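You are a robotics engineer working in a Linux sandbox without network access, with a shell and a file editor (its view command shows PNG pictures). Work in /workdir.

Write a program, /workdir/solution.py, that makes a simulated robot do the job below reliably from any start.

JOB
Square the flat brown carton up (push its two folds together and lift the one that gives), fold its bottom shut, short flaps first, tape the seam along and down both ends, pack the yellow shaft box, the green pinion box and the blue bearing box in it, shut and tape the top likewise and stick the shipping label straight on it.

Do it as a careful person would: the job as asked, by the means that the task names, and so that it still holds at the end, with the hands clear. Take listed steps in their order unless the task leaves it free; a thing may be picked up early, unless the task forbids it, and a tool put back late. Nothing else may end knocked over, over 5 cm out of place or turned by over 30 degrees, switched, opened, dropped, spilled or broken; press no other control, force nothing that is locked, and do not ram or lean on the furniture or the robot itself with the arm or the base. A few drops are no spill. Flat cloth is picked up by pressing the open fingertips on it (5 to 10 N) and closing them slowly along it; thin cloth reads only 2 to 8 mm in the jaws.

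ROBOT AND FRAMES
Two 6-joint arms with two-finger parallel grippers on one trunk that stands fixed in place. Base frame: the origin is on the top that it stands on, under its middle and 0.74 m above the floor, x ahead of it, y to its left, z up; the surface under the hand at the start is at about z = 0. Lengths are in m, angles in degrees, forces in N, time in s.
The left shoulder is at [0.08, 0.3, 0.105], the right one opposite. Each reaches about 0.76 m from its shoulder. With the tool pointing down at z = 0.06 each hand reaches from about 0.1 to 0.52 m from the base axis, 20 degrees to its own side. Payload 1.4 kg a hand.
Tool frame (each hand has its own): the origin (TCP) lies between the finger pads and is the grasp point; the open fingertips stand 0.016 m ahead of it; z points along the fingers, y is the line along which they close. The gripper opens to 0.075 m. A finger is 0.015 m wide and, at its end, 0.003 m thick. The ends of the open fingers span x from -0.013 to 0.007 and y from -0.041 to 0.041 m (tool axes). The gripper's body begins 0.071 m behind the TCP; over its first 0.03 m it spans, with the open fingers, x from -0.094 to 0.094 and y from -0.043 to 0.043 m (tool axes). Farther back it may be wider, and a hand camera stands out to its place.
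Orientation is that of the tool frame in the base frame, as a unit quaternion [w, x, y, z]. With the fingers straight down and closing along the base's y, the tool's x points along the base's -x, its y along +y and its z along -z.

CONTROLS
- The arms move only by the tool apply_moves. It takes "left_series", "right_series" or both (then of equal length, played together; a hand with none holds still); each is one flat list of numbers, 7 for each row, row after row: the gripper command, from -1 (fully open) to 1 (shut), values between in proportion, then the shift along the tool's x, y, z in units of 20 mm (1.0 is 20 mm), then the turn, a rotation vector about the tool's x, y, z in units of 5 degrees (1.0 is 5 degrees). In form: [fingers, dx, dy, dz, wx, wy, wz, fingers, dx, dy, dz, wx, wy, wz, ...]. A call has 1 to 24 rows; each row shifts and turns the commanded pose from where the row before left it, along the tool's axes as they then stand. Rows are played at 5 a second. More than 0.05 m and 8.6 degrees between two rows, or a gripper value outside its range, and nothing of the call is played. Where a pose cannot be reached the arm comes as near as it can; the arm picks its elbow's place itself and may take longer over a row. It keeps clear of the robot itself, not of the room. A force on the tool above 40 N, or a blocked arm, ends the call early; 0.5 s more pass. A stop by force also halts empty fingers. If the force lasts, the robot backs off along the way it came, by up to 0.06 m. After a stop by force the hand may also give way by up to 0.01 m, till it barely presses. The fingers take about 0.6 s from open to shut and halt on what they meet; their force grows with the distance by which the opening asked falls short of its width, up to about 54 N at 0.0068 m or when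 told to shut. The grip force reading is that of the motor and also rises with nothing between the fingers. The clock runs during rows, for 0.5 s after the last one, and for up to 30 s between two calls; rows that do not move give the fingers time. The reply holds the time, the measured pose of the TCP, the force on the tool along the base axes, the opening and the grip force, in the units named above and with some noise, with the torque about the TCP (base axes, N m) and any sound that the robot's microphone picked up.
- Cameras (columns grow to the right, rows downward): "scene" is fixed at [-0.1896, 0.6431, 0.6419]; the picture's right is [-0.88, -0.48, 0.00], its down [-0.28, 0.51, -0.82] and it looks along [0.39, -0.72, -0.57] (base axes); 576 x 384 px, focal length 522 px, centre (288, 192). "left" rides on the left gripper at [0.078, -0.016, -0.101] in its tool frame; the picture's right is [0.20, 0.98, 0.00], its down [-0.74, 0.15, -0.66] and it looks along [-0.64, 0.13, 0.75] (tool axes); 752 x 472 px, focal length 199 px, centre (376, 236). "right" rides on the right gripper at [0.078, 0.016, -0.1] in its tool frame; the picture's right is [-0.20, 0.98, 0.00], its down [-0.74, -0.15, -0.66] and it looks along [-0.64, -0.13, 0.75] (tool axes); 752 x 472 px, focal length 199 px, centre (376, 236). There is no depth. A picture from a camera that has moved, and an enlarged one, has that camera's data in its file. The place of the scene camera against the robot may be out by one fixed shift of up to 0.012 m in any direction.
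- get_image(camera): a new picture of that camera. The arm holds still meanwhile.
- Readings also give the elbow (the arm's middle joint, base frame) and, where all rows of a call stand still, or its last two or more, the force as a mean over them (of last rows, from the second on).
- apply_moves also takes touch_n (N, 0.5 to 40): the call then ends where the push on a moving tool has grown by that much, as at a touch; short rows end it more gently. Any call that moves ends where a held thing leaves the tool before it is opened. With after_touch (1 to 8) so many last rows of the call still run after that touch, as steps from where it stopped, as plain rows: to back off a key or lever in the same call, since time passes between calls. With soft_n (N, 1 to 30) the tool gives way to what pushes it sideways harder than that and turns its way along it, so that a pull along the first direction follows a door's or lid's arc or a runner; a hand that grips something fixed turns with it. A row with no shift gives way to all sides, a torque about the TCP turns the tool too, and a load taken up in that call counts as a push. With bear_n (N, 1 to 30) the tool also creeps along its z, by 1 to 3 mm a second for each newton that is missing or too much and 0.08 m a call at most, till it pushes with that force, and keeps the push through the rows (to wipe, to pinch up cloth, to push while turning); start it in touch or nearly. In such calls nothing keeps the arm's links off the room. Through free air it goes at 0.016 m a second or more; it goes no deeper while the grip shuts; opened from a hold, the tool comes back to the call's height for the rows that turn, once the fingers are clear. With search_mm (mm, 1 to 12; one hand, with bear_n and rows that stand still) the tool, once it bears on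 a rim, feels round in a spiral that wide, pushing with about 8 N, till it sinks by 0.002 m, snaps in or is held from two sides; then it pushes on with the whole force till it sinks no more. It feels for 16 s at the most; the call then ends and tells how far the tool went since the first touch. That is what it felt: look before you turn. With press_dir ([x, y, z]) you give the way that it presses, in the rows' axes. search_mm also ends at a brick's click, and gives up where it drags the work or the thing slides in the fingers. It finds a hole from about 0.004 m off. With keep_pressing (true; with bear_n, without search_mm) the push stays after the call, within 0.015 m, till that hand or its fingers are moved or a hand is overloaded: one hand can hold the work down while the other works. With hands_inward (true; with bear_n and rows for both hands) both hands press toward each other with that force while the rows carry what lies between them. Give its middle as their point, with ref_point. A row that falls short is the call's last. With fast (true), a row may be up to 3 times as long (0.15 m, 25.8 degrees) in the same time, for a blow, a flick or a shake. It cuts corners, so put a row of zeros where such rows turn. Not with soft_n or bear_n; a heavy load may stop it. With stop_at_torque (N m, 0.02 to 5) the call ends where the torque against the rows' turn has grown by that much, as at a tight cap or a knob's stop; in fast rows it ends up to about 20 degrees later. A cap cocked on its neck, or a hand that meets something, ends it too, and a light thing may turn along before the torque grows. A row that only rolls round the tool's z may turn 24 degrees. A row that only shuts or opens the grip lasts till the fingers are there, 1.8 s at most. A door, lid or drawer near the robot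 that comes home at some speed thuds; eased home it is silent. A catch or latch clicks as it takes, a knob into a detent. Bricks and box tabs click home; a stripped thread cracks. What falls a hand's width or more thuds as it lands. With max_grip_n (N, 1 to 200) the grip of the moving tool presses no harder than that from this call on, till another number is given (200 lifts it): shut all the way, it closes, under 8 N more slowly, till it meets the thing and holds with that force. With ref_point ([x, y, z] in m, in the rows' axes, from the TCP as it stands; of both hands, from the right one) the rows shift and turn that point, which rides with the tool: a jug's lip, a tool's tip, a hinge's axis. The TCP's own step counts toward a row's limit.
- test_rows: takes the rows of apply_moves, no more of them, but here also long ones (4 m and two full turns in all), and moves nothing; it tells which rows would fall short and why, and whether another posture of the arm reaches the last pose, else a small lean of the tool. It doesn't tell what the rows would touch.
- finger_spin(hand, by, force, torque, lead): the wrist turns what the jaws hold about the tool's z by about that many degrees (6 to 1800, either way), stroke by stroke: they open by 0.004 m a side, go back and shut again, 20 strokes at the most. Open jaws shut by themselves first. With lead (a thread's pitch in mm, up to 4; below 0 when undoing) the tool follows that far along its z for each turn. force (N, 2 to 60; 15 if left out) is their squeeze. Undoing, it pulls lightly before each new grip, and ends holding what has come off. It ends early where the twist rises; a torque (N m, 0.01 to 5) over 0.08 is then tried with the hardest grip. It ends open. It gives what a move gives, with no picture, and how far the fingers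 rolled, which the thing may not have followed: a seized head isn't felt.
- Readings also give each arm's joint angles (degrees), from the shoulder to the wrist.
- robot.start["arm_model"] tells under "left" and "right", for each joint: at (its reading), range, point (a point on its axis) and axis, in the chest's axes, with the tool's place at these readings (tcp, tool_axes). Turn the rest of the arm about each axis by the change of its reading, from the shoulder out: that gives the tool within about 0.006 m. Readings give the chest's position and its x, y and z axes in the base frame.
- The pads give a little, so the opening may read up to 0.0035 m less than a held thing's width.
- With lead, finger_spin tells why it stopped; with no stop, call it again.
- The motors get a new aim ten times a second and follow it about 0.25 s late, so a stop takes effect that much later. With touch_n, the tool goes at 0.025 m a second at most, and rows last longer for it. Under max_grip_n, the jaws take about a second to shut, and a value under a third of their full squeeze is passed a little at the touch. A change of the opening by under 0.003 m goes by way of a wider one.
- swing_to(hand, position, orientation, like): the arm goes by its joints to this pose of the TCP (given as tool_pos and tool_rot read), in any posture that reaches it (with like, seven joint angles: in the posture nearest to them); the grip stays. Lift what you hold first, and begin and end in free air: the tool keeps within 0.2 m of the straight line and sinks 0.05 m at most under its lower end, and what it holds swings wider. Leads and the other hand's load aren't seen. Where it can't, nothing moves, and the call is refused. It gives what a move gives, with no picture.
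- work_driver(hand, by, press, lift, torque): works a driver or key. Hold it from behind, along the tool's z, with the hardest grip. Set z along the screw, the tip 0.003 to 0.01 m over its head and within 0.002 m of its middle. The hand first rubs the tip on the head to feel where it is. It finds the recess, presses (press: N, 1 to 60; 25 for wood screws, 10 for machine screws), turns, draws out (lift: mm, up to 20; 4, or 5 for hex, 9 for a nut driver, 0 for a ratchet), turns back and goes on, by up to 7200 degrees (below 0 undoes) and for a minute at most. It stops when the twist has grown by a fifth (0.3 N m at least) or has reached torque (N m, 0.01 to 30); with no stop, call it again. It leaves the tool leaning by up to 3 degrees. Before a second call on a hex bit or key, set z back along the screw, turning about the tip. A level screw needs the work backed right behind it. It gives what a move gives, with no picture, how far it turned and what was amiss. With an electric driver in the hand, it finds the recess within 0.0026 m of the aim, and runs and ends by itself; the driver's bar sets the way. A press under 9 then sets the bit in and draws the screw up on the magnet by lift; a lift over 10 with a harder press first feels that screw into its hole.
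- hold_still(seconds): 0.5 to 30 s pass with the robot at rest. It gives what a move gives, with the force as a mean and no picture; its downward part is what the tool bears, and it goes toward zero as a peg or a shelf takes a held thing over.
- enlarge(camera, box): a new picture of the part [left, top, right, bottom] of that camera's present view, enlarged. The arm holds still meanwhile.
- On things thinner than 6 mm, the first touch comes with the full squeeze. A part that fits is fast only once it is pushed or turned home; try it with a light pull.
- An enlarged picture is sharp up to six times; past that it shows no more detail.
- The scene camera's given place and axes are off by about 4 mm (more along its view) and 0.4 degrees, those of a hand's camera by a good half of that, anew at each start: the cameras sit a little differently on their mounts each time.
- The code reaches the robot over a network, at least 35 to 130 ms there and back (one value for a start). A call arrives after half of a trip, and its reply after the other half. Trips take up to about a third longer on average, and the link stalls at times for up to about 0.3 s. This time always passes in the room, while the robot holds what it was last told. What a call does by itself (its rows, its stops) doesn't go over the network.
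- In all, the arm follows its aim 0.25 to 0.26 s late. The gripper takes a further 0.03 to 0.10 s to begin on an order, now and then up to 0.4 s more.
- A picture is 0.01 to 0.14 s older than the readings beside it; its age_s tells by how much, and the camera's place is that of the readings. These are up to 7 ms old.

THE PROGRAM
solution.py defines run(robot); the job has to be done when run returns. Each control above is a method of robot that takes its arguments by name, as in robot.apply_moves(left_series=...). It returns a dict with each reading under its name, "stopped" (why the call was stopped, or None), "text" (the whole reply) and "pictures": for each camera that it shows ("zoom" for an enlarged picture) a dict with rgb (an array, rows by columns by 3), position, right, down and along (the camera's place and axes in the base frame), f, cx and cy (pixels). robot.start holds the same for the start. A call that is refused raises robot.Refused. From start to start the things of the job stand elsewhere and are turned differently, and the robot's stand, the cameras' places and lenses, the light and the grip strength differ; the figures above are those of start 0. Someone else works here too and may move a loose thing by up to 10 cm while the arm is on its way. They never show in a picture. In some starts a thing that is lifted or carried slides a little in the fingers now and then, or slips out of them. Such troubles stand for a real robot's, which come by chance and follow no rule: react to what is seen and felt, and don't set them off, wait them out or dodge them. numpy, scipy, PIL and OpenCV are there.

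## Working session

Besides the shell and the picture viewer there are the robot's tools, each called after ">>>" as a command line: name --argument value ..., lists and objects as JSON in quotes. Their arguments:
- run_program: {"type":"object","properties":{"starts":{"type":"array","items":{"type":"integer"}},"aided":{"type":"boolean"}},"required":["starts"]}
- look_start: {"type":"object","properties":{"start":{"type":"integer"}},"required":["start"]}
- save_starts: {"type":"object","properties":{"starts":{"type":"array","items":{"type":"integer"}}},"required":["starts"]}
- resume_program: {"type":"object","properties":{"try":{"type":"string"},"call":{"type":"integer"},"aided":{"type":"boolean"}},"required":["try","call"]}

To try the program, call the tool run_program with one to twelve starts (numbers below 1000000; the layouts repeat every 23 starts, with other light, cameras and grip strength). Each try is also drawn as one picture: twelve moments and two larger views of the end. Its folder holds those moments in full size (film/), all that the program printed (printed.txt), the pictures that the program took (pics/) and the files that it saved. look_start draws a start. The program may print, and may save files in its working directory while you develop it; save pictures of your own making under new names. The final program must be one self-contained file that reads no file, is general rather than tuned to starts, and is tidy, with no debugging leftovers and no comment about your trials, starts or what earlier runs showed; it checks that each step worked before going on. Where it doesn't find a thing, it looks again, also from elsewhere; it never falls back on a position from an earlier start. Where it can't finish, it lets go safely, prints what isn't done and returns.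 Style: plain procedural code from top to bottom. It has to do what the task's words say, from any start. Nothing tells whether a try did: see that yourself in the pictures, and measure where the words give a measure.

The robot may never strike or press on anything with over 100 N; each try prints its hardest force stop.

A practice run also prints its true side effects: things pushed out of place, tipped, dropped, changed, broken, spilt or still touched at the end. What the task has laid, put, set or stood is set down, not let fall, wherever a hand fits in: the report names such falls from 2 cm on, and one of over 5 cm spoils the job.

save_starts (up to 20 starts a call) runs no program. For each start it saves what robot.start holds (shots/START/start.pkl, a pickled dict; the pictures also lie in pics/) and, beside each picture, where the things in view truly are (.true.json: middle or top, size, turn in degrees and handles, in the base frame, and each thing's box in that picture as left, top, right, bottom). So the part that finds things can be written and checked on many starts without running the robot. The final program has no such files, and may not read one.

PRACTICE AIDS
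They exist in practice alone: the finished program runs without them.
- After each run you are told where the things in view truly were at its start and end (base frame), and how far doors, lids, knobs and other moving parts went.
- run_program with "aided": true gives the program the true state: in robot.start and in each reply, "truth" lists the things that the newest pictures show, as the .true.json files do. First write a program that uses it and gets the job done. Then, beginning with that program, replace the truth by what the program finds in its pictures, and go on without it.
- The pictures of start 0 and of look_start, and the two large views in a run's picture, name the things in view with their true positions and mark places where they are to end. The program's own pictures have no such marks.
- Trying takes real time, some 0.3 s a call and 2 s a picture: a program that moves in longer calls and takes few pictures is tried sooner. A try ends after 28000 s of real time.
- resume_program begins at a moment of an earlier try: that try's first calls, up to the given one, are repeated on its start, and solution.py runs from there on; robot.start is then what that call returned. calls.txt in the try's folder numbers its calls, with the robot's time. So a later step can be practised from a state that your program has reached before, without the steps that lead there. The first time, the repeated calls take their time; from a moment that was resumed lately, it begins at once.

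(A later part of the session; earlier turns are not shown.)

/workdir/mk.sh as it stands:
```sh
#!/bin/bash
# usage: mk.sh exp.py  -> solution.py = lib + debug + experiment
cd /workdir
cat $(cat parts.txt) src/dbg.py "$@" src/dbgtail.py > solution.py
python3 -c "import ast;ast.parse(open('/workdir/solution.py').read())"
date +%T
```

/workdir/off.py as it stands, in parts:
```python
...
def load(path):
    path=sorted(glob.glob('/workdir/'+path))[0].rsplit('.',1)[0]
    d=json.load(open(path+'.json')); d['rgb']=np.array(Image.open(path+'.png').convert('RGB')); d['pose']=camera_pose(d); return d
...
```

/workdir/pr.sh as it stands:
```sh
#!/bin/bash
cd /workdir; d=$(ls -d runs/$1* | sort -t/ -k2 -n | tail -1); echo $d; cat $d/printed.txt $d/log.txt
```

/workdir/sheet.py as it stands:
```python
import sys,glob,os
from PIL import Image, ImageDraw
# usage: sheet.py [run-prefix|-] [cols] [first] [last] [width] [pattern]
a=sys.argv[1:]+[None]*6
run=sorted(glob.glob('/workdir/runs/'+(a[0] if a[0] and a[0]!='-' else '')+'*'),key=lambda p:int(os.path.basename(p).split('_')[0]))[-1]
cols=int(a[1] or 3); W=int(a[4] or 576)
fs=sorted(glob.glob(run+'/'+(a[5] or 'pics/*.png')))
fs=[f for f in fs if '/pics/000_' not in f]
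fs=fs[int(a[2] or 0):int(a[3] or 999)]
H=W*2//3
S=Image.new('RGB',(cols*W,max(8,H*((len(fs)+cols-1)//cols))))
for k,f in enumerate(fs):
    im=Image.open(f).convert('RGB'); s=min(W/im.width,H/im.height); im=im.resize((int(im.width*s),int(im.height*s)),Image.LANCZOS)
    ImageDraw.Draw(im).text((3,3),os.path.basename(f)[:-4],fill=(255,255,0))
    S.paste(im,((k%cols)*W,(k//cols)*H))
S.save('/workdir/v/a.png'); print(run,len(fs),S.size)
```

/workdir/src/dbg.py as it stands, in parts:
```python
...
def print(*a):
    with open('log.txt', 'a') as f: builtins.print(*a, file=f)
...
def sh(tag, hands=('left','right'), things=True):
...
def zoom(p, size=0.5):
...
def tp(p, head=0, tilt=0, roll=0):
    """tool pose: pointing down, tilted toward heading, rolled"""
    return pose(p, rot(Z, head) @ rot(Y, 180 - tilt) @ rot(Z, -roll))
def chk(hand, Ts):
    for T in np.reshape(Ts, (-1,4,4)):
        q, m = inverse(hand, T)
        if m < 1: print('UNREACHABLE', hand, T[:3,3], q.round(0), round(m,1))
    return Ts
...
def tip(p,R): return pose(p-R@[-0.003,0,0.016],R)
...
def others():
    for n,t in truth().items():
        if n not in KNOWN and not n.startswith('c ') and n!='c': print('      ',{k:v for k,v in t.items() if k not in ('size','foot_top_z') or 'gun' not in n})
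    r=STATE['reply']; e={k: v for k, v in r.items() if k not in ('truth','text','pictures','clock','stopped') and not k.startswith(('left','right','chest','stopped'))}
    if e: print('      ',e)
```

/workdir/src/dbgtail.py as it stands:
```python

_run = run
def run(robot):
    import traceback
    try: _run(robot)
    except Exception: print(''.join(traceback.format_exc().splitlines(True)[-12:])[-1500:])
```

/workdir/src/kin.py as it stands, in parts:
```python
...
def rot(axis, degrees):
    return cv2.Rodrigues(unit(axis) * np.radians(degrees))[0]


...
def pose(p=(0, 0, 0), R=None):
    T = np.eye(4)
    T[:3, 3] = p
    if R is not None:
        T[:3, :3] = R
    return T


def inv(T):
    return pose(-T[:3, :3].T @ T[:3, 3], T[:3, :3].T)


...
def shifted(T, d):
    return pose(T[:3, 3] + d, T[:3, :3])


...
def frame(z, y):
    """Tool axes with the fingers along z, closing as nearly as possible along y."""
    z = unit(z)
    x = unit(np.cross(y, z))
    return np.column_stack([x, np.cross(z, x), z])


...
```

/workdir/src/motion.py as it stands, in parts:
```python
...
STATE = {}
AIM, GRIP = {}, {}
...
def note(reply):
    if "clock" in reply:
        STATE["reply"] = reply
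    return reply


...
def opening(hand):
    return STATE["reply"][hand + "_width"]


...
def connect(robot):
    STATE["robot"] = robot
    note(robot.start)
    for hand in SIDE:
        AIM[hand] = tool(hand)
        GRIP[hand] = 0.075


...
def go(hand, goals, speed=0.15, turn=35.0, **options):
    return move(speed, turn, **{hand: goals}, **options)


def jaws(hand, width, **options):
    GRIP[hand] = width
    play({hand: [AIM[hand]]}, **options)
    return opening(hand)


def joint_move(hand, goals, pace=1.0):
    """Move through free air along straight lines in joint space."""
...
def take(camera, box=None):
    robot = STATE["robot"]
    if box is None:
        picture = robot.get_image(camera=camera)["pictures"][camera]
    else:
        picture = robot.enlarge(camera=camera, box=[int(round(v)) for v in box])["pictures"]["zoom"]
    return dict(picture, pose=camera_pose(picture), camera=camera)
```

View /workdir/runs/011_start19/film.png

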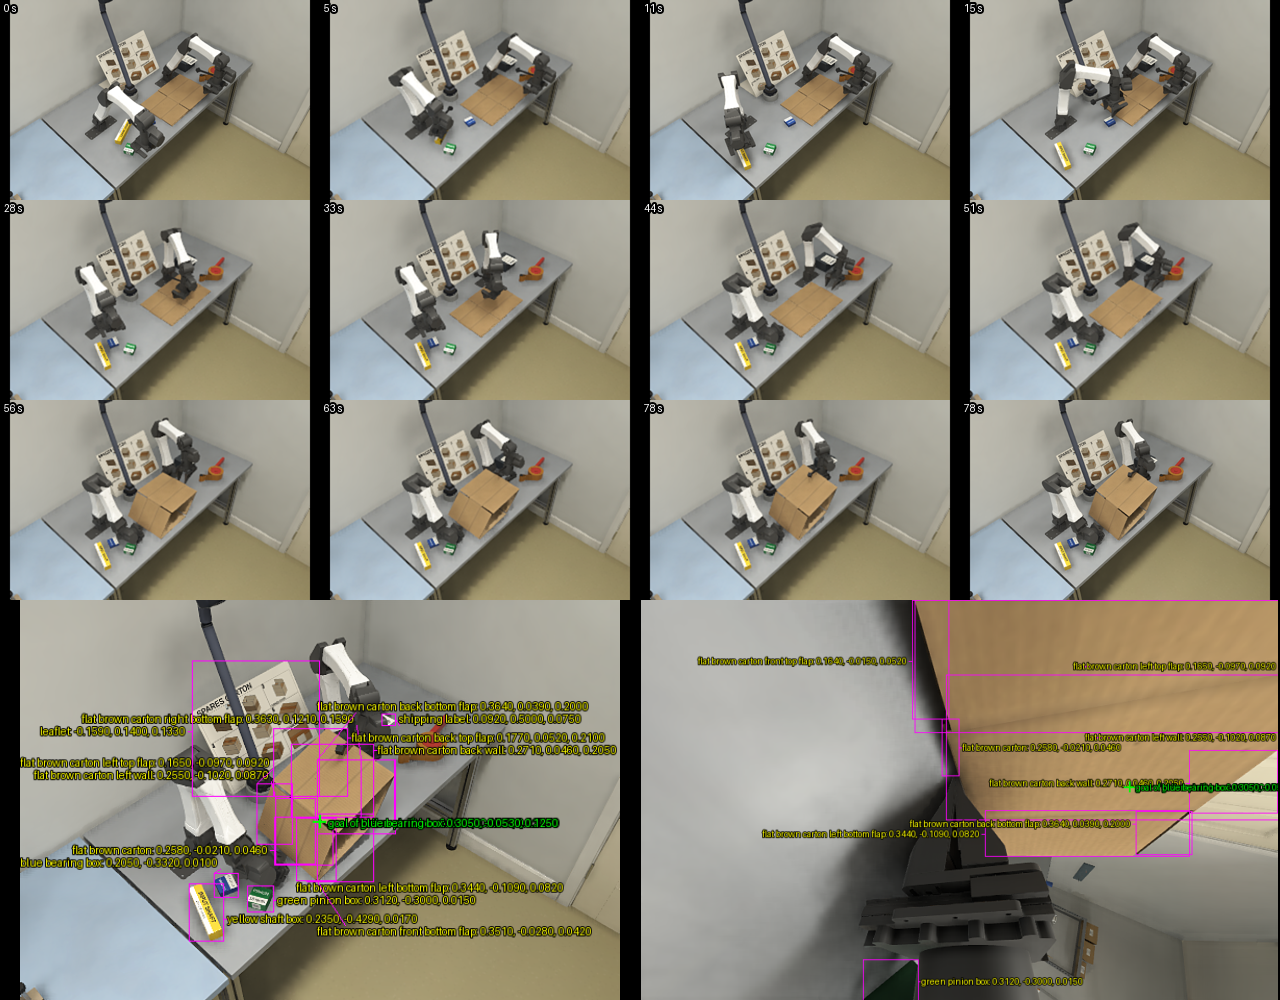

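```bash
cd /workdir && ls runs/003*/pics runs/004*/pics runs/005*/pics runs/012*/pics | head -120; python3 -c "
import json
for t in json.load(open('shots/19/pics/000_scene.true.json'))['things']: print(t)
" | head -60; cat runs/012*/log.txt
```

```text
runs/003_start1/pics:
000_left.json
000_left.png
000_right.json
000_right.png
000_scene.json
000_scene.png
001_zoom.json
001_zoom.png
002_zoom.json
002_zoom.png
003_zoom.json
003_zoom.png
004_zoom.json
004_zoom.png
005_zoom.json
005_zoom.png
006_zoom.json
006_zoom.png
007_zoom.json
007_zoom.png

runs/004_start1/pics:
000_left.json
000_left.png
000_right.json
000_right.png
000_scene.json
000_scene.png
015_left.json
015_left.png

runs/005_start1/pics:
000_left.json
000_left.png
000_right.json
000_right.png
000_scene.json
000_scene.png
002_left.json
002_left.png
003_left.json
003_left.png
004_zoom.json
004_zoom.png
007_left.json
007_left.png
008_left.json
008_left.png
009_zoom.json
009_zoom.png
011_left.json
011_left.png
012_left.json
012_left.png
013_zoom.json
013_zoom.png
016_left.json
016_left.png
017_left.json
017_left.png
018_zoom.json
018_zoom.png
020_left.json
020_left.png
021_left.json
021_left.png
022_zoom.json
022_zoom.png
026_zoom.json
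026_zoom.png
029_zoom.json
029_zoom.png
032_zoom.json
032_zoom.png
034_zoom.json
034_zoom.png
035_zoom.json
035_zoom.png

runs/012_start19/pics:
029_left.json
029_left.png
032_left.json
032_left.png
035_left.json
035_left.png
039_left.json
039_left.png
043_right.json
043_right.png
044_scene.json
044_scene.png
045_zoom.json
045_zoom.png
050_right.json
050_right.png
051_zoom.json
051_zoom.png
056_right.json
056_right.png
057_zoom.json
057_zoom.png
060_right.json
060_right.png
061_zoom.json
061_zoom.png
063_right.json
063_right.png
064_zoom.json
064_zoom.png
{'name': 'yellow shaft box', 'centre': [0.195, -0.24, 0.017], 'size': [0.165, 0.036, 0.034], 'yaw': -66.0, 'tilt': 0, 'foot_top_z': [0.0, 0.034], 'box': [201, 228, 234, 278]}
{'name': 'flat brown carton inside', 'top': [0.28, 0.105, 0.089], 'size': [0.228, 0.158], 'yaw': 90.0}
{'name': 'green pinion box', 'centre': [0.312, -0.3, 0.015], 'size': [0.054, 0.054, 0.03], 'yaw': 25.0, 'tilt': 0, 'foot_top_z': [0.0, 0.03], 'box': [218, 274, 239, 299]}
{'name': 'shipping label', 'centre': [0.092, 0.5, 0.075], 'size': [0.076, 0.1, 0.0], 'yaw': 90.0, 'tilt': 0, 'foot_top_z': [0.074, 0.076], 'box': [330, 105, 360, 125]}
{'name': 'flat brown carton back bottom flap', 'centre': [0.329, 0.275, 0.012], 'handles': [[0.364, 0.314, 0.012]], 'moves': 'turns', 'axis': [0.0, 1.0, 0.0], 'pivot': [0.286, 0.275, 0.012], 'now': 0.0, 'shut_open': [90.0, 0.0], 'box': [325, 164, 382, 211]}
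{'name': 'flat brown carton back wall', 'centre': [0.235, 0.275, 0.012], 'moves': 'turns', 'axis': [1.0, 0.0, 0.0], 'pivot': [0.235, 0.395, 0.01], 'now': 178.0, 'shut_open': [90.0, 0.0], 'box': [301, 151, 367, 200]}
{'name': 'flat brown carton front bottom flap', 'centre': [0.329, 0.105, 0.002], 'handles': [[0.364, 0.066, 0.002]], 'moves': 'turns', 'axis': [0.0, -1.0, 0.0], 'pivot': [0.286, 0.105, 0.002], 'now': 0.0, 'shut_open': [90.0, 0.0], 'box': [291, 200, 357, 243]}
{'name': 'flat brown carton left bottom flap', 'centre': [0.325, 0.07, 0.009], 'handles': [[0.36, 0.097, 0.01]], 'moves': 'turns', 'axis': [0.0, 1.0, 0.03], 'pivot': [0.282, 0.07, 0.009], 'now': 0.0, 'shut_open': [90.0, 0.0], 'box': [290, 199, 343, 242]}
{'name': 'flat brown carton back top flap', 'centre': [0.141, 0.275, 0.012], 'handles': [[0.106, 0.275, 0.012]], 'moves': 'turns', 'axis': [0.0, -1.0, 0.0], 'pivot': [0.184, 0.275, 0.012], 'now': 0.0, 'shut_open': [90.0, 0.0], 'box': [284, 142, 344, 185]}
{'name': 'flat brown carton left wall', 'centre': [0.235, 0.07, 0.009], 'moves': 'turns', 'axis': [1.0, 0.0, 0.0], 'pivot': [0.235, 0.155, 0.01], 'now': 2.0, 'shut_open': [90.0, 0.0], 'box': [268, 186, 323, 228]}
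{'name': 'red tape gun', 'centre': [0.28, 0.586, 0.029], 'size': [0.307, 0.125, 0.058], 'yaw': -82.0, 'tilt': 0, 'foot_top_z': [0.0, 0.058], 'handles': [[0.25, 0.676, 0.029]], 'box': [363, 126, 394, 157]}
{'name': 'flat brown carton left top flap', 'centre': [0.145, 0.07, 0.009], 'handles': [[0.11, 0.07, 0.009]], 'moves': 'turns', 'axis': [0.0, -1.0, -0.03], 'pivot': [0.188, 0.07, 0.009], 'now': 0.0, 'shut_open': [90.0, 0.0], 'box': [250, 175, 301, 213]}
{'name': 'label feeder', 'centre': [0.059, 0.5, 0.038], 'size': [0.12, 0.118, 0.075], 'yaw': 90.0, 'tilt': 0, 'foot_top_z': [0.0, 0.075], 'box': [321, 103, 357, 139]}
[35s/40] above: l [0.258 0.623 0.104] e[-0.2  1.5  1.5] 0.6d F[0.8 1.3 0.2] w0.0750
       {'name': 'red tape gun', 'centre': [0.28, 0.586, 0.029], 'yaw': -82.0, 'tilt': 0, 'handles': [[0.25, 0.676, 0.029]]}
[38s/47] grip: l [0.257 0.621 0.024] e[-1.3 -0.1  2.1] 0.2d F[-0.5  0.   0.8] w0.0220
       {'name': 'red tape gun', 'centre': [0.286, 0.586, 0.029], 'yaw': -82.0, 'tilt': 0, 'handles': [[0.256, 0.676, 0.029]]}
[40s/51] lift: l [0.258 0.626 0.089] e[  0.4   5.2 -12.8] 0.7d F[ 1.3  3.2 -3.8] w0.0220
       {'name': 'red tape gun', 'centre': [0.287, 0.593, 0.091], 'yaw': -82.0, 'tilt': 2, 'handles': [[0.257, 0.683, 0.094]]}
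[50s/76] over: l [0.15  0.073 0.237] e[  2.2   0.  -15.8] 3.7d F[ 1.7  0.4 -5.6] w0.0220
       {'name': 'red tape gun', 'centre': [0.133, 0.084, 0.204], 'yaw': -179.0, 'tilt': 90, 'handles': [[0.174, 0.085, 0.29]]}
[54s/88] hold: r [ 0.25  -0.078  0.027] e[ 1.7 -0.6 17.3] 0.3d F[ 0.1 -0.3 14.7] w0.0750 | BW=178 LW=2
[56s/94] z0.04: l [0.148 0.074 0.208] e[ -0.3   1.5 -15.1] 3.8d F[-0.1 -0.4 -2.9] w0.0220 | BW=178 LW=2 [0.244, 0.0, 0.002] 90.0 0
       {'name': 'red tape gun', 'centre': [0.13, 0.085, 0.175], 'yaw': -179.0, 'tilt': 90, 'handles': [[0.171, 0.086, 0.261]]}
[57s/97] z0.03: l [0.148 0.074 0.208] e[-0.2  1.3 -4.7] 1.2d F[-0.4 -1.3 -0.5] w0.0220 | BW=178 LW=2 [0.244, 0.0, 0.002] 90.0 0
       {'name': 'red tape gun', 'centre': [0.131, 0.084, 0.174], 'yaw': -173.0, 'tilt': 92, 'handles': [[0.168, 0.087, 0.262]]}
[58s/99] z0.02: l [0.149 0.074 0.208] e[0.7 0.5 4.9] 1.4d F[ 0.7 -0.6  2.1] w0.0220 | BW=178 LW=2 [0.244, 0.0, 0.002] 90.0 0
       {'name': 'red tape gun', 'centre': [0.132, 0.083, 0.174], 'yaw': -164.0, 'tilt': 93, 'handles': [[0.166, 0.088, 0.262]]}
[59s/101] z0.01: l [0.148 0.074 0.207] e[ 0.   0.8 14.7] 4.1d F[-0.5 -0.6  4.1] w0.0220 | BW=178 LW=2 [0.244, 0.0, 0.002] 90.0 0
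       {'name': 'red tape gun', 'centre': [0.133, 0.083, 0.173], 'yaw': -152.0, 'tilt': 94, 'handles': [[0.163, 0.089, 0.263]]}
[61s/109] x0.18: l [0.208 0.071 0.204] e[-2.  -1.8 13.7] 1.9d F[1.5 1.1 7.2] w0.0220 | BW=178 LW=2 [0.244, 0.0, 0.002] 90.0 0
       {'name': 'red tape gun', 'centre': [0.188, 0.081, 0.176], 'yaw': -171.0, 'tilt': 94, 'handles': [[0.239, 0.086, 0.256]]}
[63s/114] x0.22: l [0.246 0.072 0.202] e[-3.5 -0.5 12.1] 1.2d F[-3.2 -0.2  6.5] w0.0220 | BW=178 LW=2 [0.244, 0.0, 0.002] 90.0 0
       {'name': 'red tape gun', 'centre': [0.226, 0.081, 0.176], 'yaw': -171.0, 'tilt': 94, 'handles': [[0.277, 0.086, 0.255]]}
[64s/118] x0.26: l [0.285 0.072 0.201] e[-4.8 -1.  10.7] 0.7d F[-3.7 -0.8  6.6] w0.0220 | BW=178 LW=2 [0.244, 0.0, 0.002] 90.0 0
       {'name': 'red tape gun', 'centre': [0.264, 0.081, 0.176], 'yaw': -172.0, 'tilt': 94, 'handles': [[0.316, 0.086, 0.255]]}
[67s/126] up: l [0.32  0.074 0.24 ] e[-0.2  0.5 -9.9] 1.8d F[-1.1  0.1 -5.1] w0.0220 | BW=178 LW=2 [0.244, 0.0, 0.002] 90.0 0
       {'name': 'red tape gun', 'centre': [0.298, 0.082, 0.215], 'yaw': -173.0, 'tilt': 93, 'handles': [[0.352, 0.087, 0.293]]}
[68s/133] slack: l [0.29  0.075 0.219] e[ -0.1   2.3 -11.2] 2.4d F[ 1.6 -0.2 -3.4] w0.0220 | BW=178 LW=2 [0.244, 0.0, 0.002] 90.0 0
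       {'name': 'red tape gun', 'centre': [0.269, 0.085, 0.194], 'yaw': -174.0, 'tilt': 92, 'handles': [[0.324, 0.09, 0.271]]}
```

```bash
cd /workdir && python3 sheet.py 003 3 0 7 576
```

```text
/workdir/runs/003_start1 7 (1728, 1152)
```

View /workdir/v/a.png

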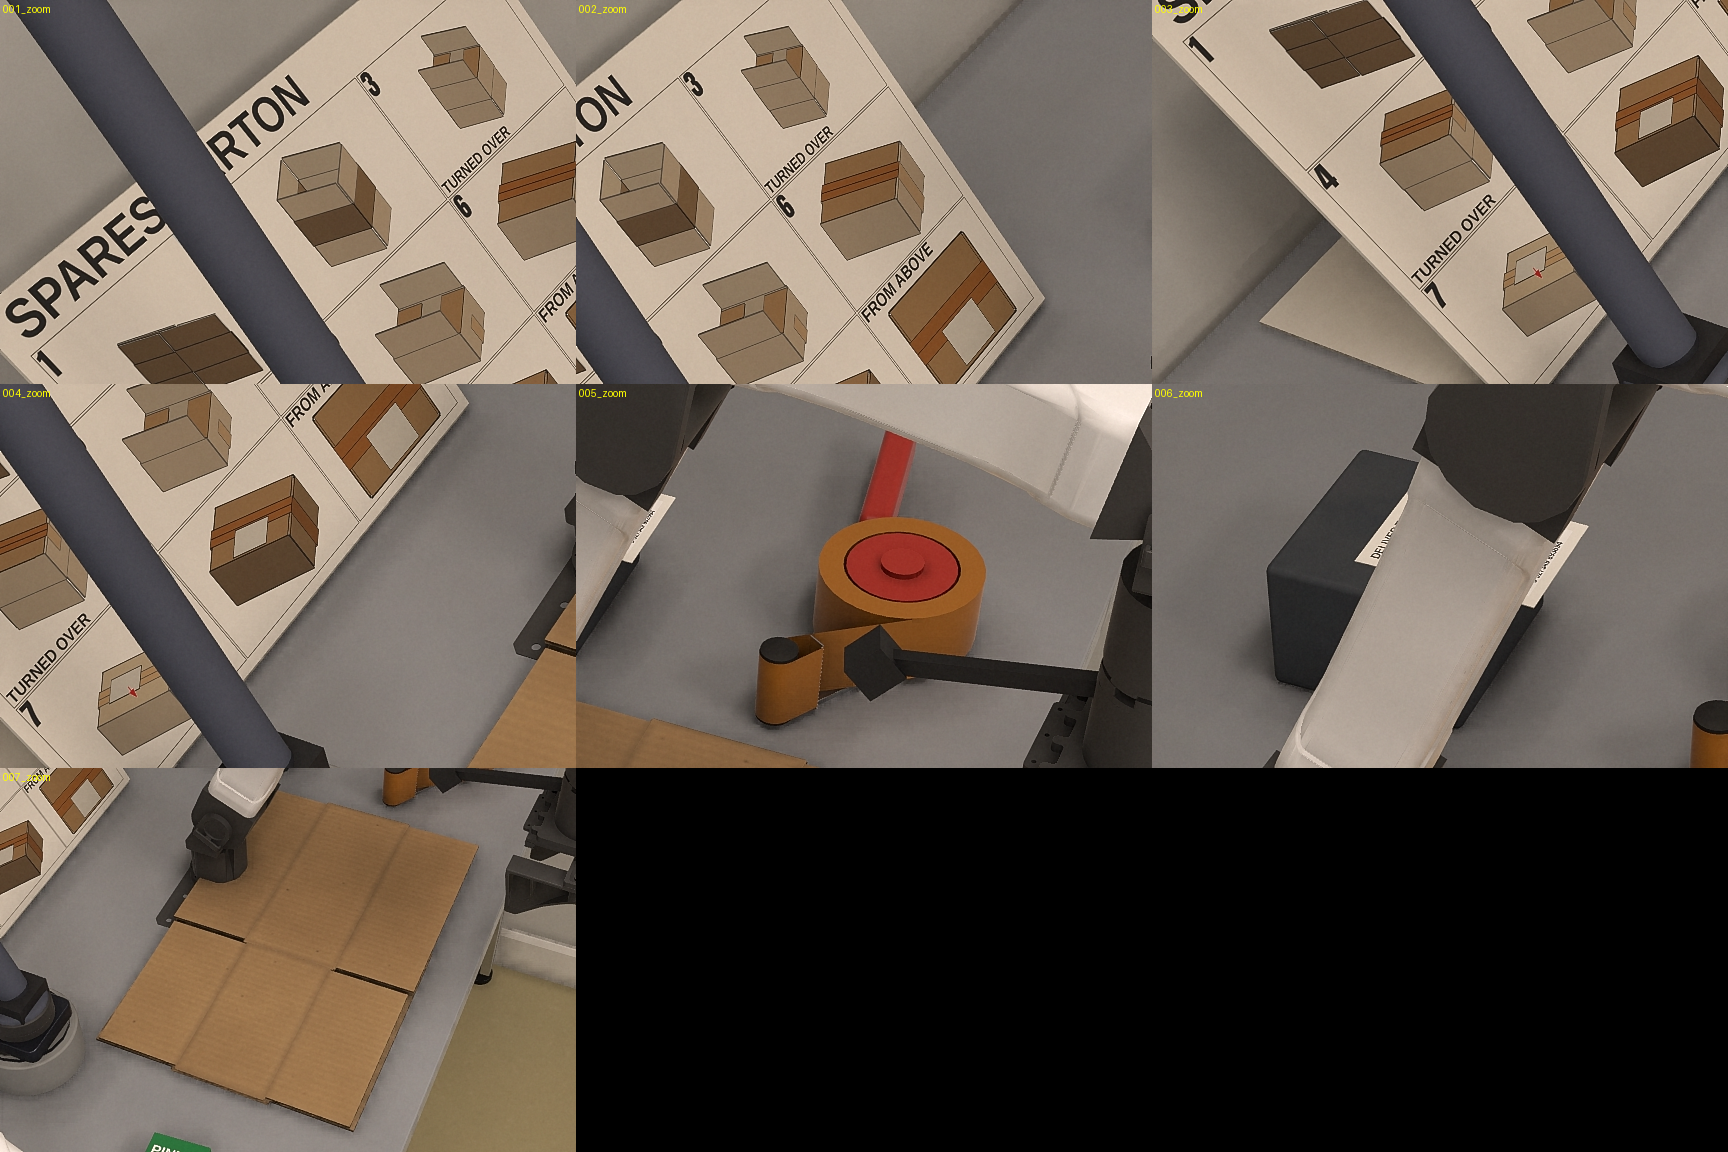

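```bash
cd /workdir && cat > exp/e4.py <<'EOF'
def run(robot):
    connect(robot)
    L,R=['left'],['right']
    G=pose([0.28,0.586,0],rot(Z,-82))
    grasp=G@pose([-0.038,-0.017,0.022],frame(-Z,-Y))
    q=Rotation.from_matrix(grasp[:3,:3]).as_quat()
    note(robot.swing_to(hand='left',position=list(grasp[:3,3]+[0,0,0.08]),orientation=[q[3],*q[:3]])); AIM['left']=shifted(grasp,[0,0,0.08])
    go('left',grasp,0.08); jaws('left',0.0)
    RT=inv(G@pose([0.1415,-0.0505,0.029]))@grasp
    def gun(x,z,a,y=-0.04): return pose([x,y,z],rot(X,-3)@rot(Y,-a)@np.column_stack([-X,Z,Y]))@RT
    go('left',shifted(grasp,[0,0,0.08]),0.08)
    joint_move('left',chk('left',[tp([0.3,0.5,0.3],50,70,0),tp([0.35,0.2,0.32],-20,90,0),gun(0.17,0.07,50)]),0.7); sh('over',L,False)
    H=tip(np.array([0.25,-0.105,0.0]),tp([0,0,0],80,30,0)[:3,:3])
    joint_move('right',[shifted(H,[0,0,0.08])]); go('right',shifted(H,[0,0,-0.005])); sh('hold',R)
    def pic(x): take('right'); zoom(np.array([x,-0.04,0.04]),0.3)
    for z in (0.03,0.0,-0.02):
        go('left',chk('left',gun(0.17,z,50)),0.04); sh(f'z{z}',L); others()
    pic(0.2)
    for x in (0.22,0.27,0.31):
        go('left',gun(x,-0.02,50),0.04); sh(f'x{x}',L); others()
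    print(STATE['reply']['text'])
    pic(0.25)
    go('left',gun(0.33,0.07,50),0.04); sh(f'up',L); others(); pic(0.25)
    go('left',chk('left',[gun(0.19,0.07,125),gun(0.19,0.0,125),gun(0.19,0.0,140)]),0.06); sh(f'tail',L); others(); pic(0.22)
    go('left',chk('left',[gun(0.2,0.0,120),gun(0.3,0.0,100),gun(0.32,0.08,100)]),0.04); sh(f'tail2',L); others(); pic(0.25)
EOF
./mk.sh exp/e4.py
```

```text
22:54:15
```

>>> resume_program --try "011_start19" --call 19 --aided true

```text
start 19: the program ran to its end; ended at 81 s after 26 calls; force stops 0; side effects: spares carton left is still touched; picture: runs/013_start19/film.png
truly, at the start (base frame, m): yellow shaft box middle [0.195, -0.24, 0.017], turned -66.0 degrees; flat brown carton inside top [0.28, 0.105, 0.089], turned 90.0 degrees; green pinion box middle [0.312, -0.3, 0.015], turned 25.0 degrees; shipping label middle [0.092, 0.5, 0.075], turned 90.0 degrees; flat brown carton back bottom flap middle [0.329, 0.275, 0.012], turned to 0.0 degrees (shut 90.0, open 0.0); flat brown carton back wall middle [0.235, 0.275, 0.012], turned to 178.0 degrees (shut 90.0, open 0.0); flat brown carton front bottom flap middle [0.329, 0.105, 0.002], turned to 0.0 degrees (shut 90.0, open 0.0); flat brown carton left bottom flap middle [0.325, 0.07, 0.009], turned to 0.0 degrees (shut 90.0, open 0.0); flat brown carton back top flap middle [0.141, 0.275, 0.012], turned to 0.0 degrees (shut 90.0, open 0.0); flat brown carton left wall middle [0.235, 0.07, 0.009], turned to 2.0 degrees (shut 90.0, open 0.0); red tape gun middle [0.28, 0.586, 0.029], turned -82.0 degrees; flat brown carton left top flap middle [0.145, 0.07, 0.009], turned to 0.0 degrees (shut 90.0, open 0.0); label feeder middle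 [0.059, 0.5, 0.038], turned 90.0 degrees
truly, at the end (base frame, m): flat brown carton middle [0.248, 0.011, 0.002], turned 90.0 degrees; yellow shaft box middle [0.235, -0.429, 0.017], turned -20.0 degrees; flat brown carton inside top [0.293, 0.011, 0.089], turned 90.0 degrees; green pinion box middle [0.312, -0.3, 0.015], turned 25.0 degrees; blue bearing box middle [0.205, -0.332, 0.01], turned 160.0 degrees; shipping label middle [0.092, 0.5, 0.075], turned 90.0 degrees; flat brown carton left wall middle [0.248, -0.025, 0.009], turned to 2.0 degrees (shut 90.0, open 0.0); flat brown carton left bottom flap middle [0.338, -0.024, 0.009], turned to 0.0 degrees (shut 90.0, open 0.0); flat brown carton left top flap middle [0.158, -0.025, 0.008], turned to -0.0 degrees (shut 90.0, open 0.0); flat brown carton front bottom flap middle [0.342, 0.011, 0.002], turned to 0.0 degrees (shut 90.0, open 0.0); flat brown carton front top flap middle [0.154, 0.01, 0.002], turned to 0.2 degrees (shut 90.0, open 0.0); flat brown carton back top flap middle [0.153, 0.18, 0.012], turned to 0.0 degrees (shut 90.0, open 0.0); flat brown carton back wall middle [0.247, 0.18, 0.012], turned to 178.0 degrees (shut 90.0, open 0.0); flat brown carton back bottom flap middle [0.341, 0.181, 0.012], turned to 0.0 degrees (shut 90.0, open 0.0); leaflet middle [-0.159, 0.14, 0.133], turned 90.0 degrees
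truly, parts that move: flat brown carton back bottom flap turns from 90 (shut) to 0 (open) degrees: 0 at the start, 0 to 0 on the way, 0 at the end; flat brown carton back wall turns from 90 (shut) to 0 (open) degrees: 178 at the start, 178 to 178 on the way, 178 at the end; flat brown carton front bottom flap turns from 90 (shut) to 0 (open) degrees: 0 at the start, 0 to 0 on the way, 0 at the end; flat brown carton left bottom flap turns from 90 (shut) to 0 (open) degrees: 0 at the start, 0 to 0 on the way, 0 at the end; flat brown carton back top flap turns from 90 (shut) to 0 (open) degrees: 0 at the start, 0 to 0 on the way, 0 at the end; flat brown carton left wall turns from 90 (shut) to 0 (open) degrees: 2 at the start, 2 to 2 on the way, 2 at the end; flat brown carton left top flap turns from 90 (shut) to 0 (open) degrees: 0 at the start, 0 to 0 on the way, -0 at the end; flat brown carton front top flap turns from 90 (shut) to 0 (open) degrees: 0 at the start, 0 to 0.2 on the way, 0.2 at the end
```

```bash
cd /workdir && ./pr.sh; python3 sheet.py - 4 0 12 480
```

```text
runs/013_start19
[40s/10] over: l [0.256 0.622 0.098] e[0. 0. 0.] 0.0d F[-0.6 -0.5  0. ] w0.0000 STOP row 1 (left hand): the ..left the tool; the comman
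[45s/16] hold: r [ 0.254 -0.108  0.026] e[ 5.3  7.4 18.2] 2.9d F[-1.6 -4.7 10.5] w0.0750 | BW=178 LW=2 [0.248, 0.009, 0.002] 90.0 0
[64s/45] z0.03: l [ 0.258 -0.037  0.188] e[-1.6  1.5 -0.7] 0.7d F[-3.   1.7  0. ] w0.0000 | BW=178 LW=2 [0.248, 0.01, 0.002] 90.0 0
[65s/48] z0.0: l [ 0.259 -0.038  0.162] e[-1.   0.7  2.4] 0.3d F[ 0.3 -0.4  1.8] w0.0000 | BW=178 LW=2 [0.248, 0.01, 0.002] 90.0 0
[67s/50] z-0.02: l [ 0.26  -0.039  0.143] e[-0.2 -0.3  3.5] 0.3d F[-0.2  0.9  1.3] w0.0000 | BW=178 LW=2 [0.248, 0.01, 0.002] 90.0 0
[69s/57] x0.22: l [ 0.308 -0.038  0.141] e[-1.3  1.1  2. ] 0.7d F[-1.6  1.   1.2] w0.0000 | BW=178 LW=2 [0.248, 0.01, 0.002] 90.0 0
[71s/60] x0.27: l [ 0.358 -0.039  0.142] e[-1.5 -0.5  2.3] 0.8d F[-2.1  1.3  0.5] w0.0000 | BW=178 LW=2 [0.248, 0.01, 0.002] 90.0 0
[72s/61] x0.31: l [ 0.397 -0.04   0.142] e[-2.3 -1.   2.8] 0.7d F[-1.2 -0.4 -0.5] w0.0000 | BW=178 LW=2 [0.248, 0.01, 0.002] 90.0 0
clock: 72.3
left_tool_pos: [0.3974, -0.0397, 0.142]
left_tool_rot: [-0.311, -0.295, -0.623, 0.655]
left_ft_force: [-1.2, -0.4, -0.5]
left_ft_torque: [0.01, -0.03, 0.01]
left_width: 0.0
left_grasp_force: 39.2
left_joint angles: [25.2, 29.5, 0.0, 118.6, -65.0, 25.3, 45.5]
left_elbow: [0.1959, 0.2361, 0.3349]
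right_tool_pos: [0.2543, -0.1077, 0.0256]
right_tool_rot: [0.222, -0.618, 0.733, 0.179]
right_ft_force: [-1.2, -1.9, 11.9]
right_ft_torque: [0.0, 0.47, 0.09]
right_width: 0.075
right_grasp_force: 0.0
right_joint angles: [37.3, -10.8, 0.0, 140.1, 24.7, 68.7, -38.0]
right_elbow: [0.0369, -0.318, 0.364]
left joints allow a turn about the tool's z of: [160.0, -70.0]
chest position: [0.0001, 0.0002, 0.1052]
chest axes: [[1.0, 0.0, 0.0001], [0.0, 1.0, 0.0], [-0.0001, 0.0, 1.0]]
[76s/67] up: l [ 0.42  -0.041  0.224] e[ 0.3 -2.5 -5.4] 0.4d F[-1.8  0.9 -1.2] w0.0000 | BW=178 LW=2 [0.248, 0.01, 0.002] 90.0 0
UNREACHABLE left [ 0.031  -0.0423  0.09  ] [-110.   17.  173. -104.   20.  -51.] -15.8
clipped left [ 0.045 -0.041  0.109] [-104.    2.  174.  -89.   14.  -43.] -1.1
clipped left [ 0.038 -0.042  0.099] [-107.   10.  174.  -97.   17.  -47.] -8.7
clipped left [ 0.031 -0.042  0.09 ] [-110.   17.  173. -104.   20.  -51.] -15.8
    return move(speed, turn, **{hand: goals}, **options)
  File "solution.py", line 269, in move
    return play({hand: poses[1:] for hand, poses in tracks.items()}, **options)
  File "solution.py", line 230, in play
    reply = note(STATE["robot"].apply_moves(**series, **options))
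                 ~~~~~~~~~~~~~~~~~~~~~~~~~~^^^^^^^^^^^^^^^^^^^^^
           ~~~~~~~~~~~~^^
Refused: row 16 steps farther than a row can; nothing moved

/workdir/runs/013_start19 7 (1920, 640)
```

View /workdir/v/a.png

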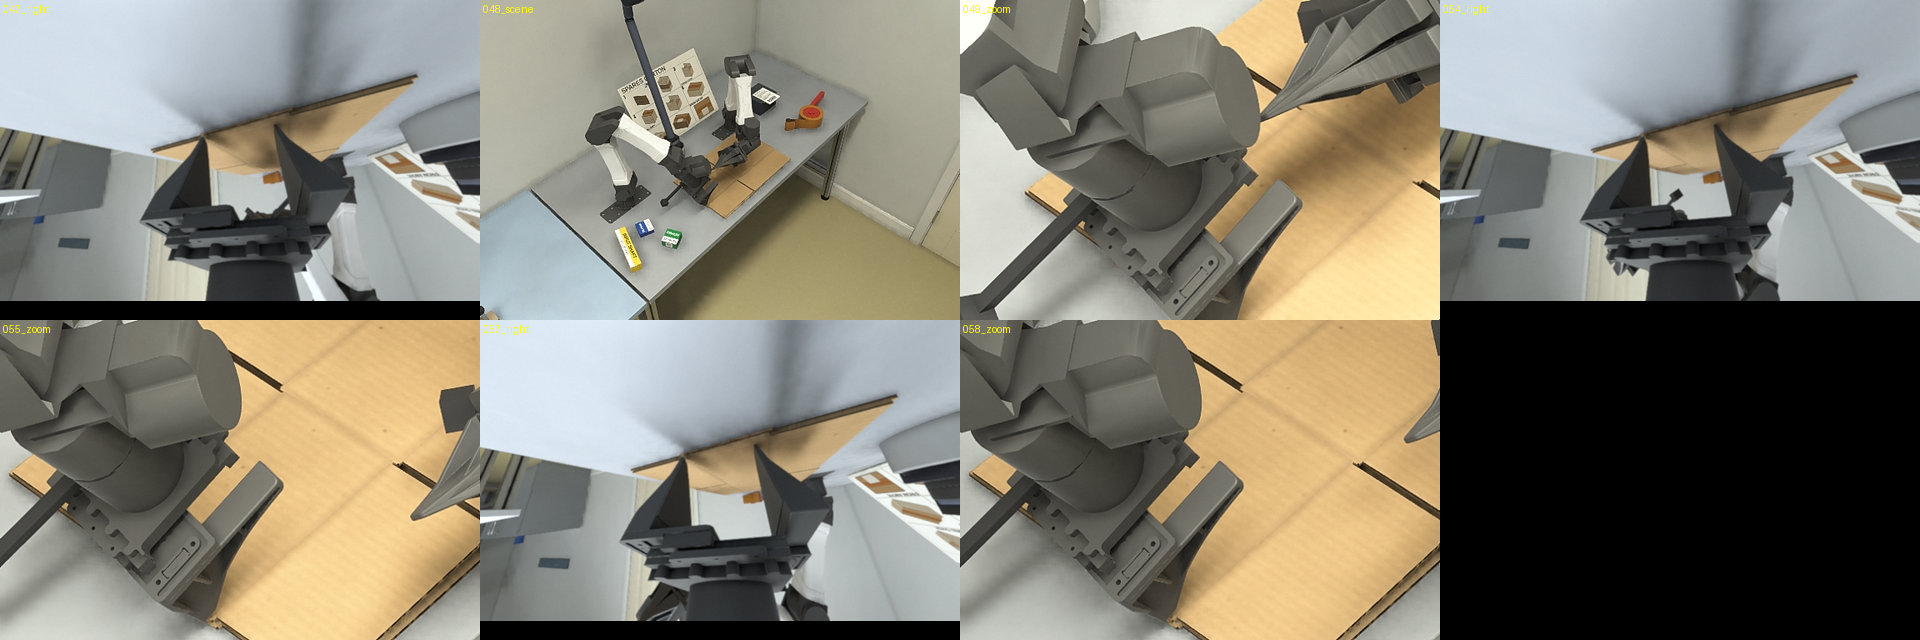

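```bash
cd /workdir && cat > exp/e4.py <<'EOF'
def run(robot):
    connect(robot)
    L,R=['left'],['right']
    G=pose([0.28,0.586,0],rot(Z,-82))
    grasp=G@pose([-0.038,-0.017,0.022],frame(-Z,-Y))
    q=Rotation.from_matrix(grasp[:3,:3]).as_quat()
    note(robot.swing_to(hand='left',position=list(grasp[:3,3]+[0,0,0.08]),orientation=[q[3],*q[:3]])); AIM['left']=shifted(grasp,[0,0,0.08])
    for k in range(3):
        jaws('left',0.075); go('left',grasp,0.08); jaws('left',0.0); sh('grip',L,False)
        print(go('left',shifted(grasp,[0,0,0.03]),0.04)); sh('lift',L,False)
        print(go('left',shifted(grasp,[0,0,0.08]),0.08)); sh('lift',L,False)
        if opening('left')>0.015: break
    RT=inv(G@pose([0.1415,-0.0505,0.029]))@grasp
    def gun(x,z,a,y=-0.04): return pose([x,y,z],rot(X,-3)@rot(Y,-a)@np.column_stack([-X,Z,Y]))@RT
    joint_move('left',chk('left',[tp([0.3,0.5,0.3],50,70,0),tp([0.35,0.2,0.32],-20,90,0),gun(0.17,0.07,50)]),0.7); sh('over',L,False)
    H=tip(np.array([0.16,-0.1,0.0]),tp([0,0,0],80,30,0)[:3,:3])
    joint_move('right',[shifted(H,[0,0,0.08])]); go('right',shifted(H,[0,0,-0.005])); sh('hold',R)
    def pic(x): zoom(np.array([x,-0.04,0.04]),0.3)
    for z in (0.03,0.0,-0.02):
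        go('left',chk('left',gun(0.17,z,50)),0.04); sh(f'z{z}',L); others()
    pic(0.2)
    for x in (0.22,0.27,0.31):
        go('left',gun(x,-0.02,50),0.04); sh(f'x{x}',L); others()
    pic(0.25)
    go('left',gun(0.33,0.07,50),0.04); sh(f'up',L); others(); pic(0.25)
    go('left',chk('left',[gun(0.27,0.07,125,0),gun(0.27,0.0,125,0),gun(0.27,0.0,140,0)]),0.06); sh(f'tail',L); others(); pic(0.27)
    go('left',chk('left',[gun(0.28,0.0,120,0),gun(0.36,0.0,100,0),gun(0.38,0.08,100,0)]),0.04); sh(f'tail2',L); others(); pic(0.3)
EOF
./mk.sh exp/e4.py
```

```text
22:56:39
```

>>> resume_program --try "011_start19" --call 19 --aided true

```text
start 19: the program ran to its end; ended at 84 s after 25 calls; force stops 0; side effects: spares carton left is still touched; spares carton left top is still touched; picture: runs/014_start19/film.png
truly, at the start (base frame, m): yellow shaft box middle [0.195, -0.24, 0.017], turned -66.0 degrees; flat brown carton inside top [0.28, 0.105, 0.089], turned 90.0 degrees; green pinion box middle [0.312, -0.3, 0.015], turned 25.0 degrees; shipping label middle [0.092, 0.5, 0.075], turned 90.0 degrees; flat brown carton back bottom flap middle [0.329, 0.275, 0.012], turned to 0.0 degrees (shut 90.0, open 0.0); flat brown carton back wall middle [0.235, 0.275, 0.012], turned to 178.0 degrees (shut 90.0, open 0.0); flat brown carton front bottom flap middle [0.329, 0.105, 0.002], turned to 0.0 degrees (shut 90.0, open 0.0); flat brown carton left bottom flap middle [0.325, 0.07, 0.009], turned to 0.0 degrees (shut 90.0, open 0.0); flat brown carton back top flap middle [0.141, 0.275, 0.012], turned to 0.0 degrees (shut 90.0, open 0.0); flat brown carton left wall middle [0.235, 0.07, 0.009], turned to 2.0 degrees (shut 90.0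, open 0.0); red tape gun middle [0.28, 0.586, 0.029], turned -82.0 degrees; flat brown carton left top flap middle [0.145, 0.07, 0.009], turned to 0.0 degrees (shut 90.0, open 0.0); label feeder middle [0.059, 0.5, 0.038], turned 90.0 degrees
truly, at the end (base frame, m): flat brown carton middle [0.248, 0.01, 0.002], turned 90.0 degrees; yellow shaft box middle [0.235, -0.429, 0.017], turned -20.0 degrees; flat brown carton inside top [0.292, 0.01, 0.089], turned 90.0 degrees; green pinion box middle [0.312, -0.3, 0.015], turned 25.0 degrees; blue bearing box middle [0.205, -0.332, 0.01], turned 160.0 degrees; shipping label middle [0.092, 0.5, 0.075], turned 90.0 degrees; flat brown carton left top flap middle [0.158, -0.024, 0.008], turned to 0.4 degrees (shut 90.0, open 0.0); flat brown carton front top flap middle [0.154, 0.011, 0.002], turned to -0.1 degrees (shut 90.0, open 0.0); flat brown carton left wall middle [0.248, -0.025, 0.009], turned to 2.0 degrees (shut 90.0, open 0.0); flat brown carton left bottom flap middle [0.337, -0.026, 0.009], turned to 0.0 degrees (shut 90.0, open 0.0); flat brown carton front bottom flap middle [0.342, 0.01, 0.002], turned to 0.0 degrees (shut 90.0, open 0.0); flat brown carton back top flap middle [0.155, 0.181, 0.012], turned to 0.0 degrees (shut 90.0, open 0.0); flat brown carton back wall middle [0.249, 0.18, 0.012], turned to 178.0 degrees (shut 90.0, open 0.0); flat brown carton back bottom flap middle [0.343, 0.179, 0.012], turned to 0.0 degrees (shut 90.0, open 0.0); leaflet middle [-0.159, 0.14, 0.133], turned 90.0 degrees
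truly, parts that move: flat brown carton back bottom flap turns from 90 (shut) to 0 (open) degrees: 0 at the start, 0 to 0 on the way, 0 at the end; flat brown carton back wall turns from 90 (shut) to 0 (open) degrees: 178 at the start, 178 to 178 on the way, 178 at the end; flat brown carton front bottom flap turns from 90 (shut) to 0 (open) degrees: 0 at the start, 0 to 0 on the way, 0 at the end; flat brown carton left bottom flap turns from 90 (shut) to 0 (open) degrees: 0 at the start, 0 to 0 on the way, 0 at the end; flat brown carton back top flap turns from 90 (shut) to 0 (open) degrees: 0 at the start, 0 to 0 on the way, 0 at the end; flat brown carton left wall turns from 90 (shut) to 0 (open) degrees: 2 at the start, 2 to 2 on the way, 2 at the end; flat brown carton left top flap turns from 90 (shut) to 0 (open) degrees: 0 at the start, 0 to 0.4 on the way, 0.4 at the end; flat brown carton front top flap turns from 90 (shut) to 0 (open) degrees: 0 at the start, -0.1 to 0 on the way, -0.1 at the end
```

```bash
cd /workdir && ./pr.sh | cut -c1-220; python3 sheet.py - 3 0 12 576
```

```text
runs/014_start19
[39s/10] grip: l [0.257 0.621 0.024] e[-0.6 -0.1  1.6] 0.3d F[0.2 1.7 0.8] w0.0220
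None
[40s/13] lift: l [0.257 0.624 0.039] e[ -0.6   2.8 -12.9] 0.7d F[-2.7 -3.8 -5.2] w0.0220
None
[42s/15] lift: l [0.258 0.627 0.089] e[  0.    5.3 -13. ] 0.6d F[-1.1 -1.  -5.1] w0.0220
[44s/20] over: l [0.302 0.576 0.202] e[0. 0. 0.] 0.0d F[ 0.7  0.9 -0.2] w0.0000 STOP row 10 (left hand): the.. left the tool; the comma
[49s/25] hold: r [ 0.16  -0.1    0.027] e[ 2.  10.8 20. ] 2.9d F[-0.4 -3.7 11.4] w0.0750 | BW=178 LW=2 [0.248, 0.009, 0.002] 90.0 0
[67s/53] z0.03: l [ 0.259 -0.036  0.19 ] e[-1.   2.5  0.9] 0.5d F[-1.2  2.5 -0.2] w0.0000 | BW=178 LW=2 [0.248, 0.01, 0.002] 90.0 0
[68s/55] z0.0: l [ 0.261 -0.038  0.164] e[1.6 0.2 5.2] 0.4d F[-0.3  0.4  0.6] w0.0000 | BW=178 LW=2 [0.248, 0.01, 0.002] 90.0 0
[69s/57] z-0.02: l [ 0.261 -0.038  0.144] e[1.4 0.2 4.8] 0.4d F[-1.6  1.1  1.6] w0.0000 | BW=178 LW=2 [0.248, 0.01, 0.002] 90.0 0
[71s/63] x0.22: l [ 0.31  -0.038  0.143] e[-0.1  1.   4.1] 0.5d F[-0.7  1.2  0. ] w0.0000 | BW=178 LW=2 [0.248, 0.01, 0.002] 90.0 0
[73s/66] x0.27: l [ 0.359 -0.039  0.142] e[-0.7 -0.1  3.1] 0.5d F[-3.4  1.7  0.6] w0.0000 | BW=178 LW=2 [0.248, 0.01, 0.002] 90.0 0
[75s/68] x0.31: l [ 0.4   -0.04   0.143] e[ 0.2 -0.9  3.9] 0.5d F[-1.2  0.1  1. ] w0.0000 | BW=178 LW=2 [0.248, 0.01, 0.002] 90.0 0
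[78s/75] up: l [ 0.421 -0.04   0.225] e[ 1.5 -1.3 -4.2] 0.5d F[ 1.1 -0.3 -2.3] w0.0000 | BW=178 LW=2 [0.248, 0.01, 0.002] 90.0 0
UNREACHABLE left [ 0.1396 -0.0003  0.128 ] [-68. -26. 179. -66. -22. -34.] -4.0
UNREACHABLE left [ 0.111  -0.0023  0.09  ] [ -83.   20.  185. -118.   -7.  -50.] -29.7
clipped left [ 0.14  -0.     0.151] [-68. -37. 175. -51. -22. -34.] 0.0
clipped left [ 0.14 -0.    0.14] [-68. -32. 177. -58. -22. -34.] -2.1
clipped left [ 0.14  -0.     0.128] [-68. -26. 179. -66. -22. -34.] -4.0
clipped left [ 0.132 -0.001  0.119] [-71. -19. 181. -75. -19. -38.] -6.1
clipped left [ 0.125 -0.001  0.109] [-75.  -9. 183. -87. -15. -42.] -7.9
clipped left [ 0.118 -0.002  0.099] [ -79.    4.  184. -101.  -11.  -46.] -13.4
clipped left [ 0.111 -0.002  0.09 ] [ -83.   20.  185. -118.   -7.  -50.] -29.7
    return move(speed, turn, **{hand: goals}, **options)
  File "solution.py", line 269, in move
    return play({hand: poses[1:] for hand, poses in tracks.items()}, **options)
  File "solution.py", line 230, in play
    reply = note(STATE["robot"].apply_moves(**series, **options))
                 ~~~~~~~~~~~~~~~~~~~~~~~~~~^^^^^^^^^^^^^^^^^^^^^
           ~~~~~~~~~~~~^^
Refused: row 9 steps farther than a row can; nothing moved

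/workdir/runs/014_start19 4 (1728, 768)
```

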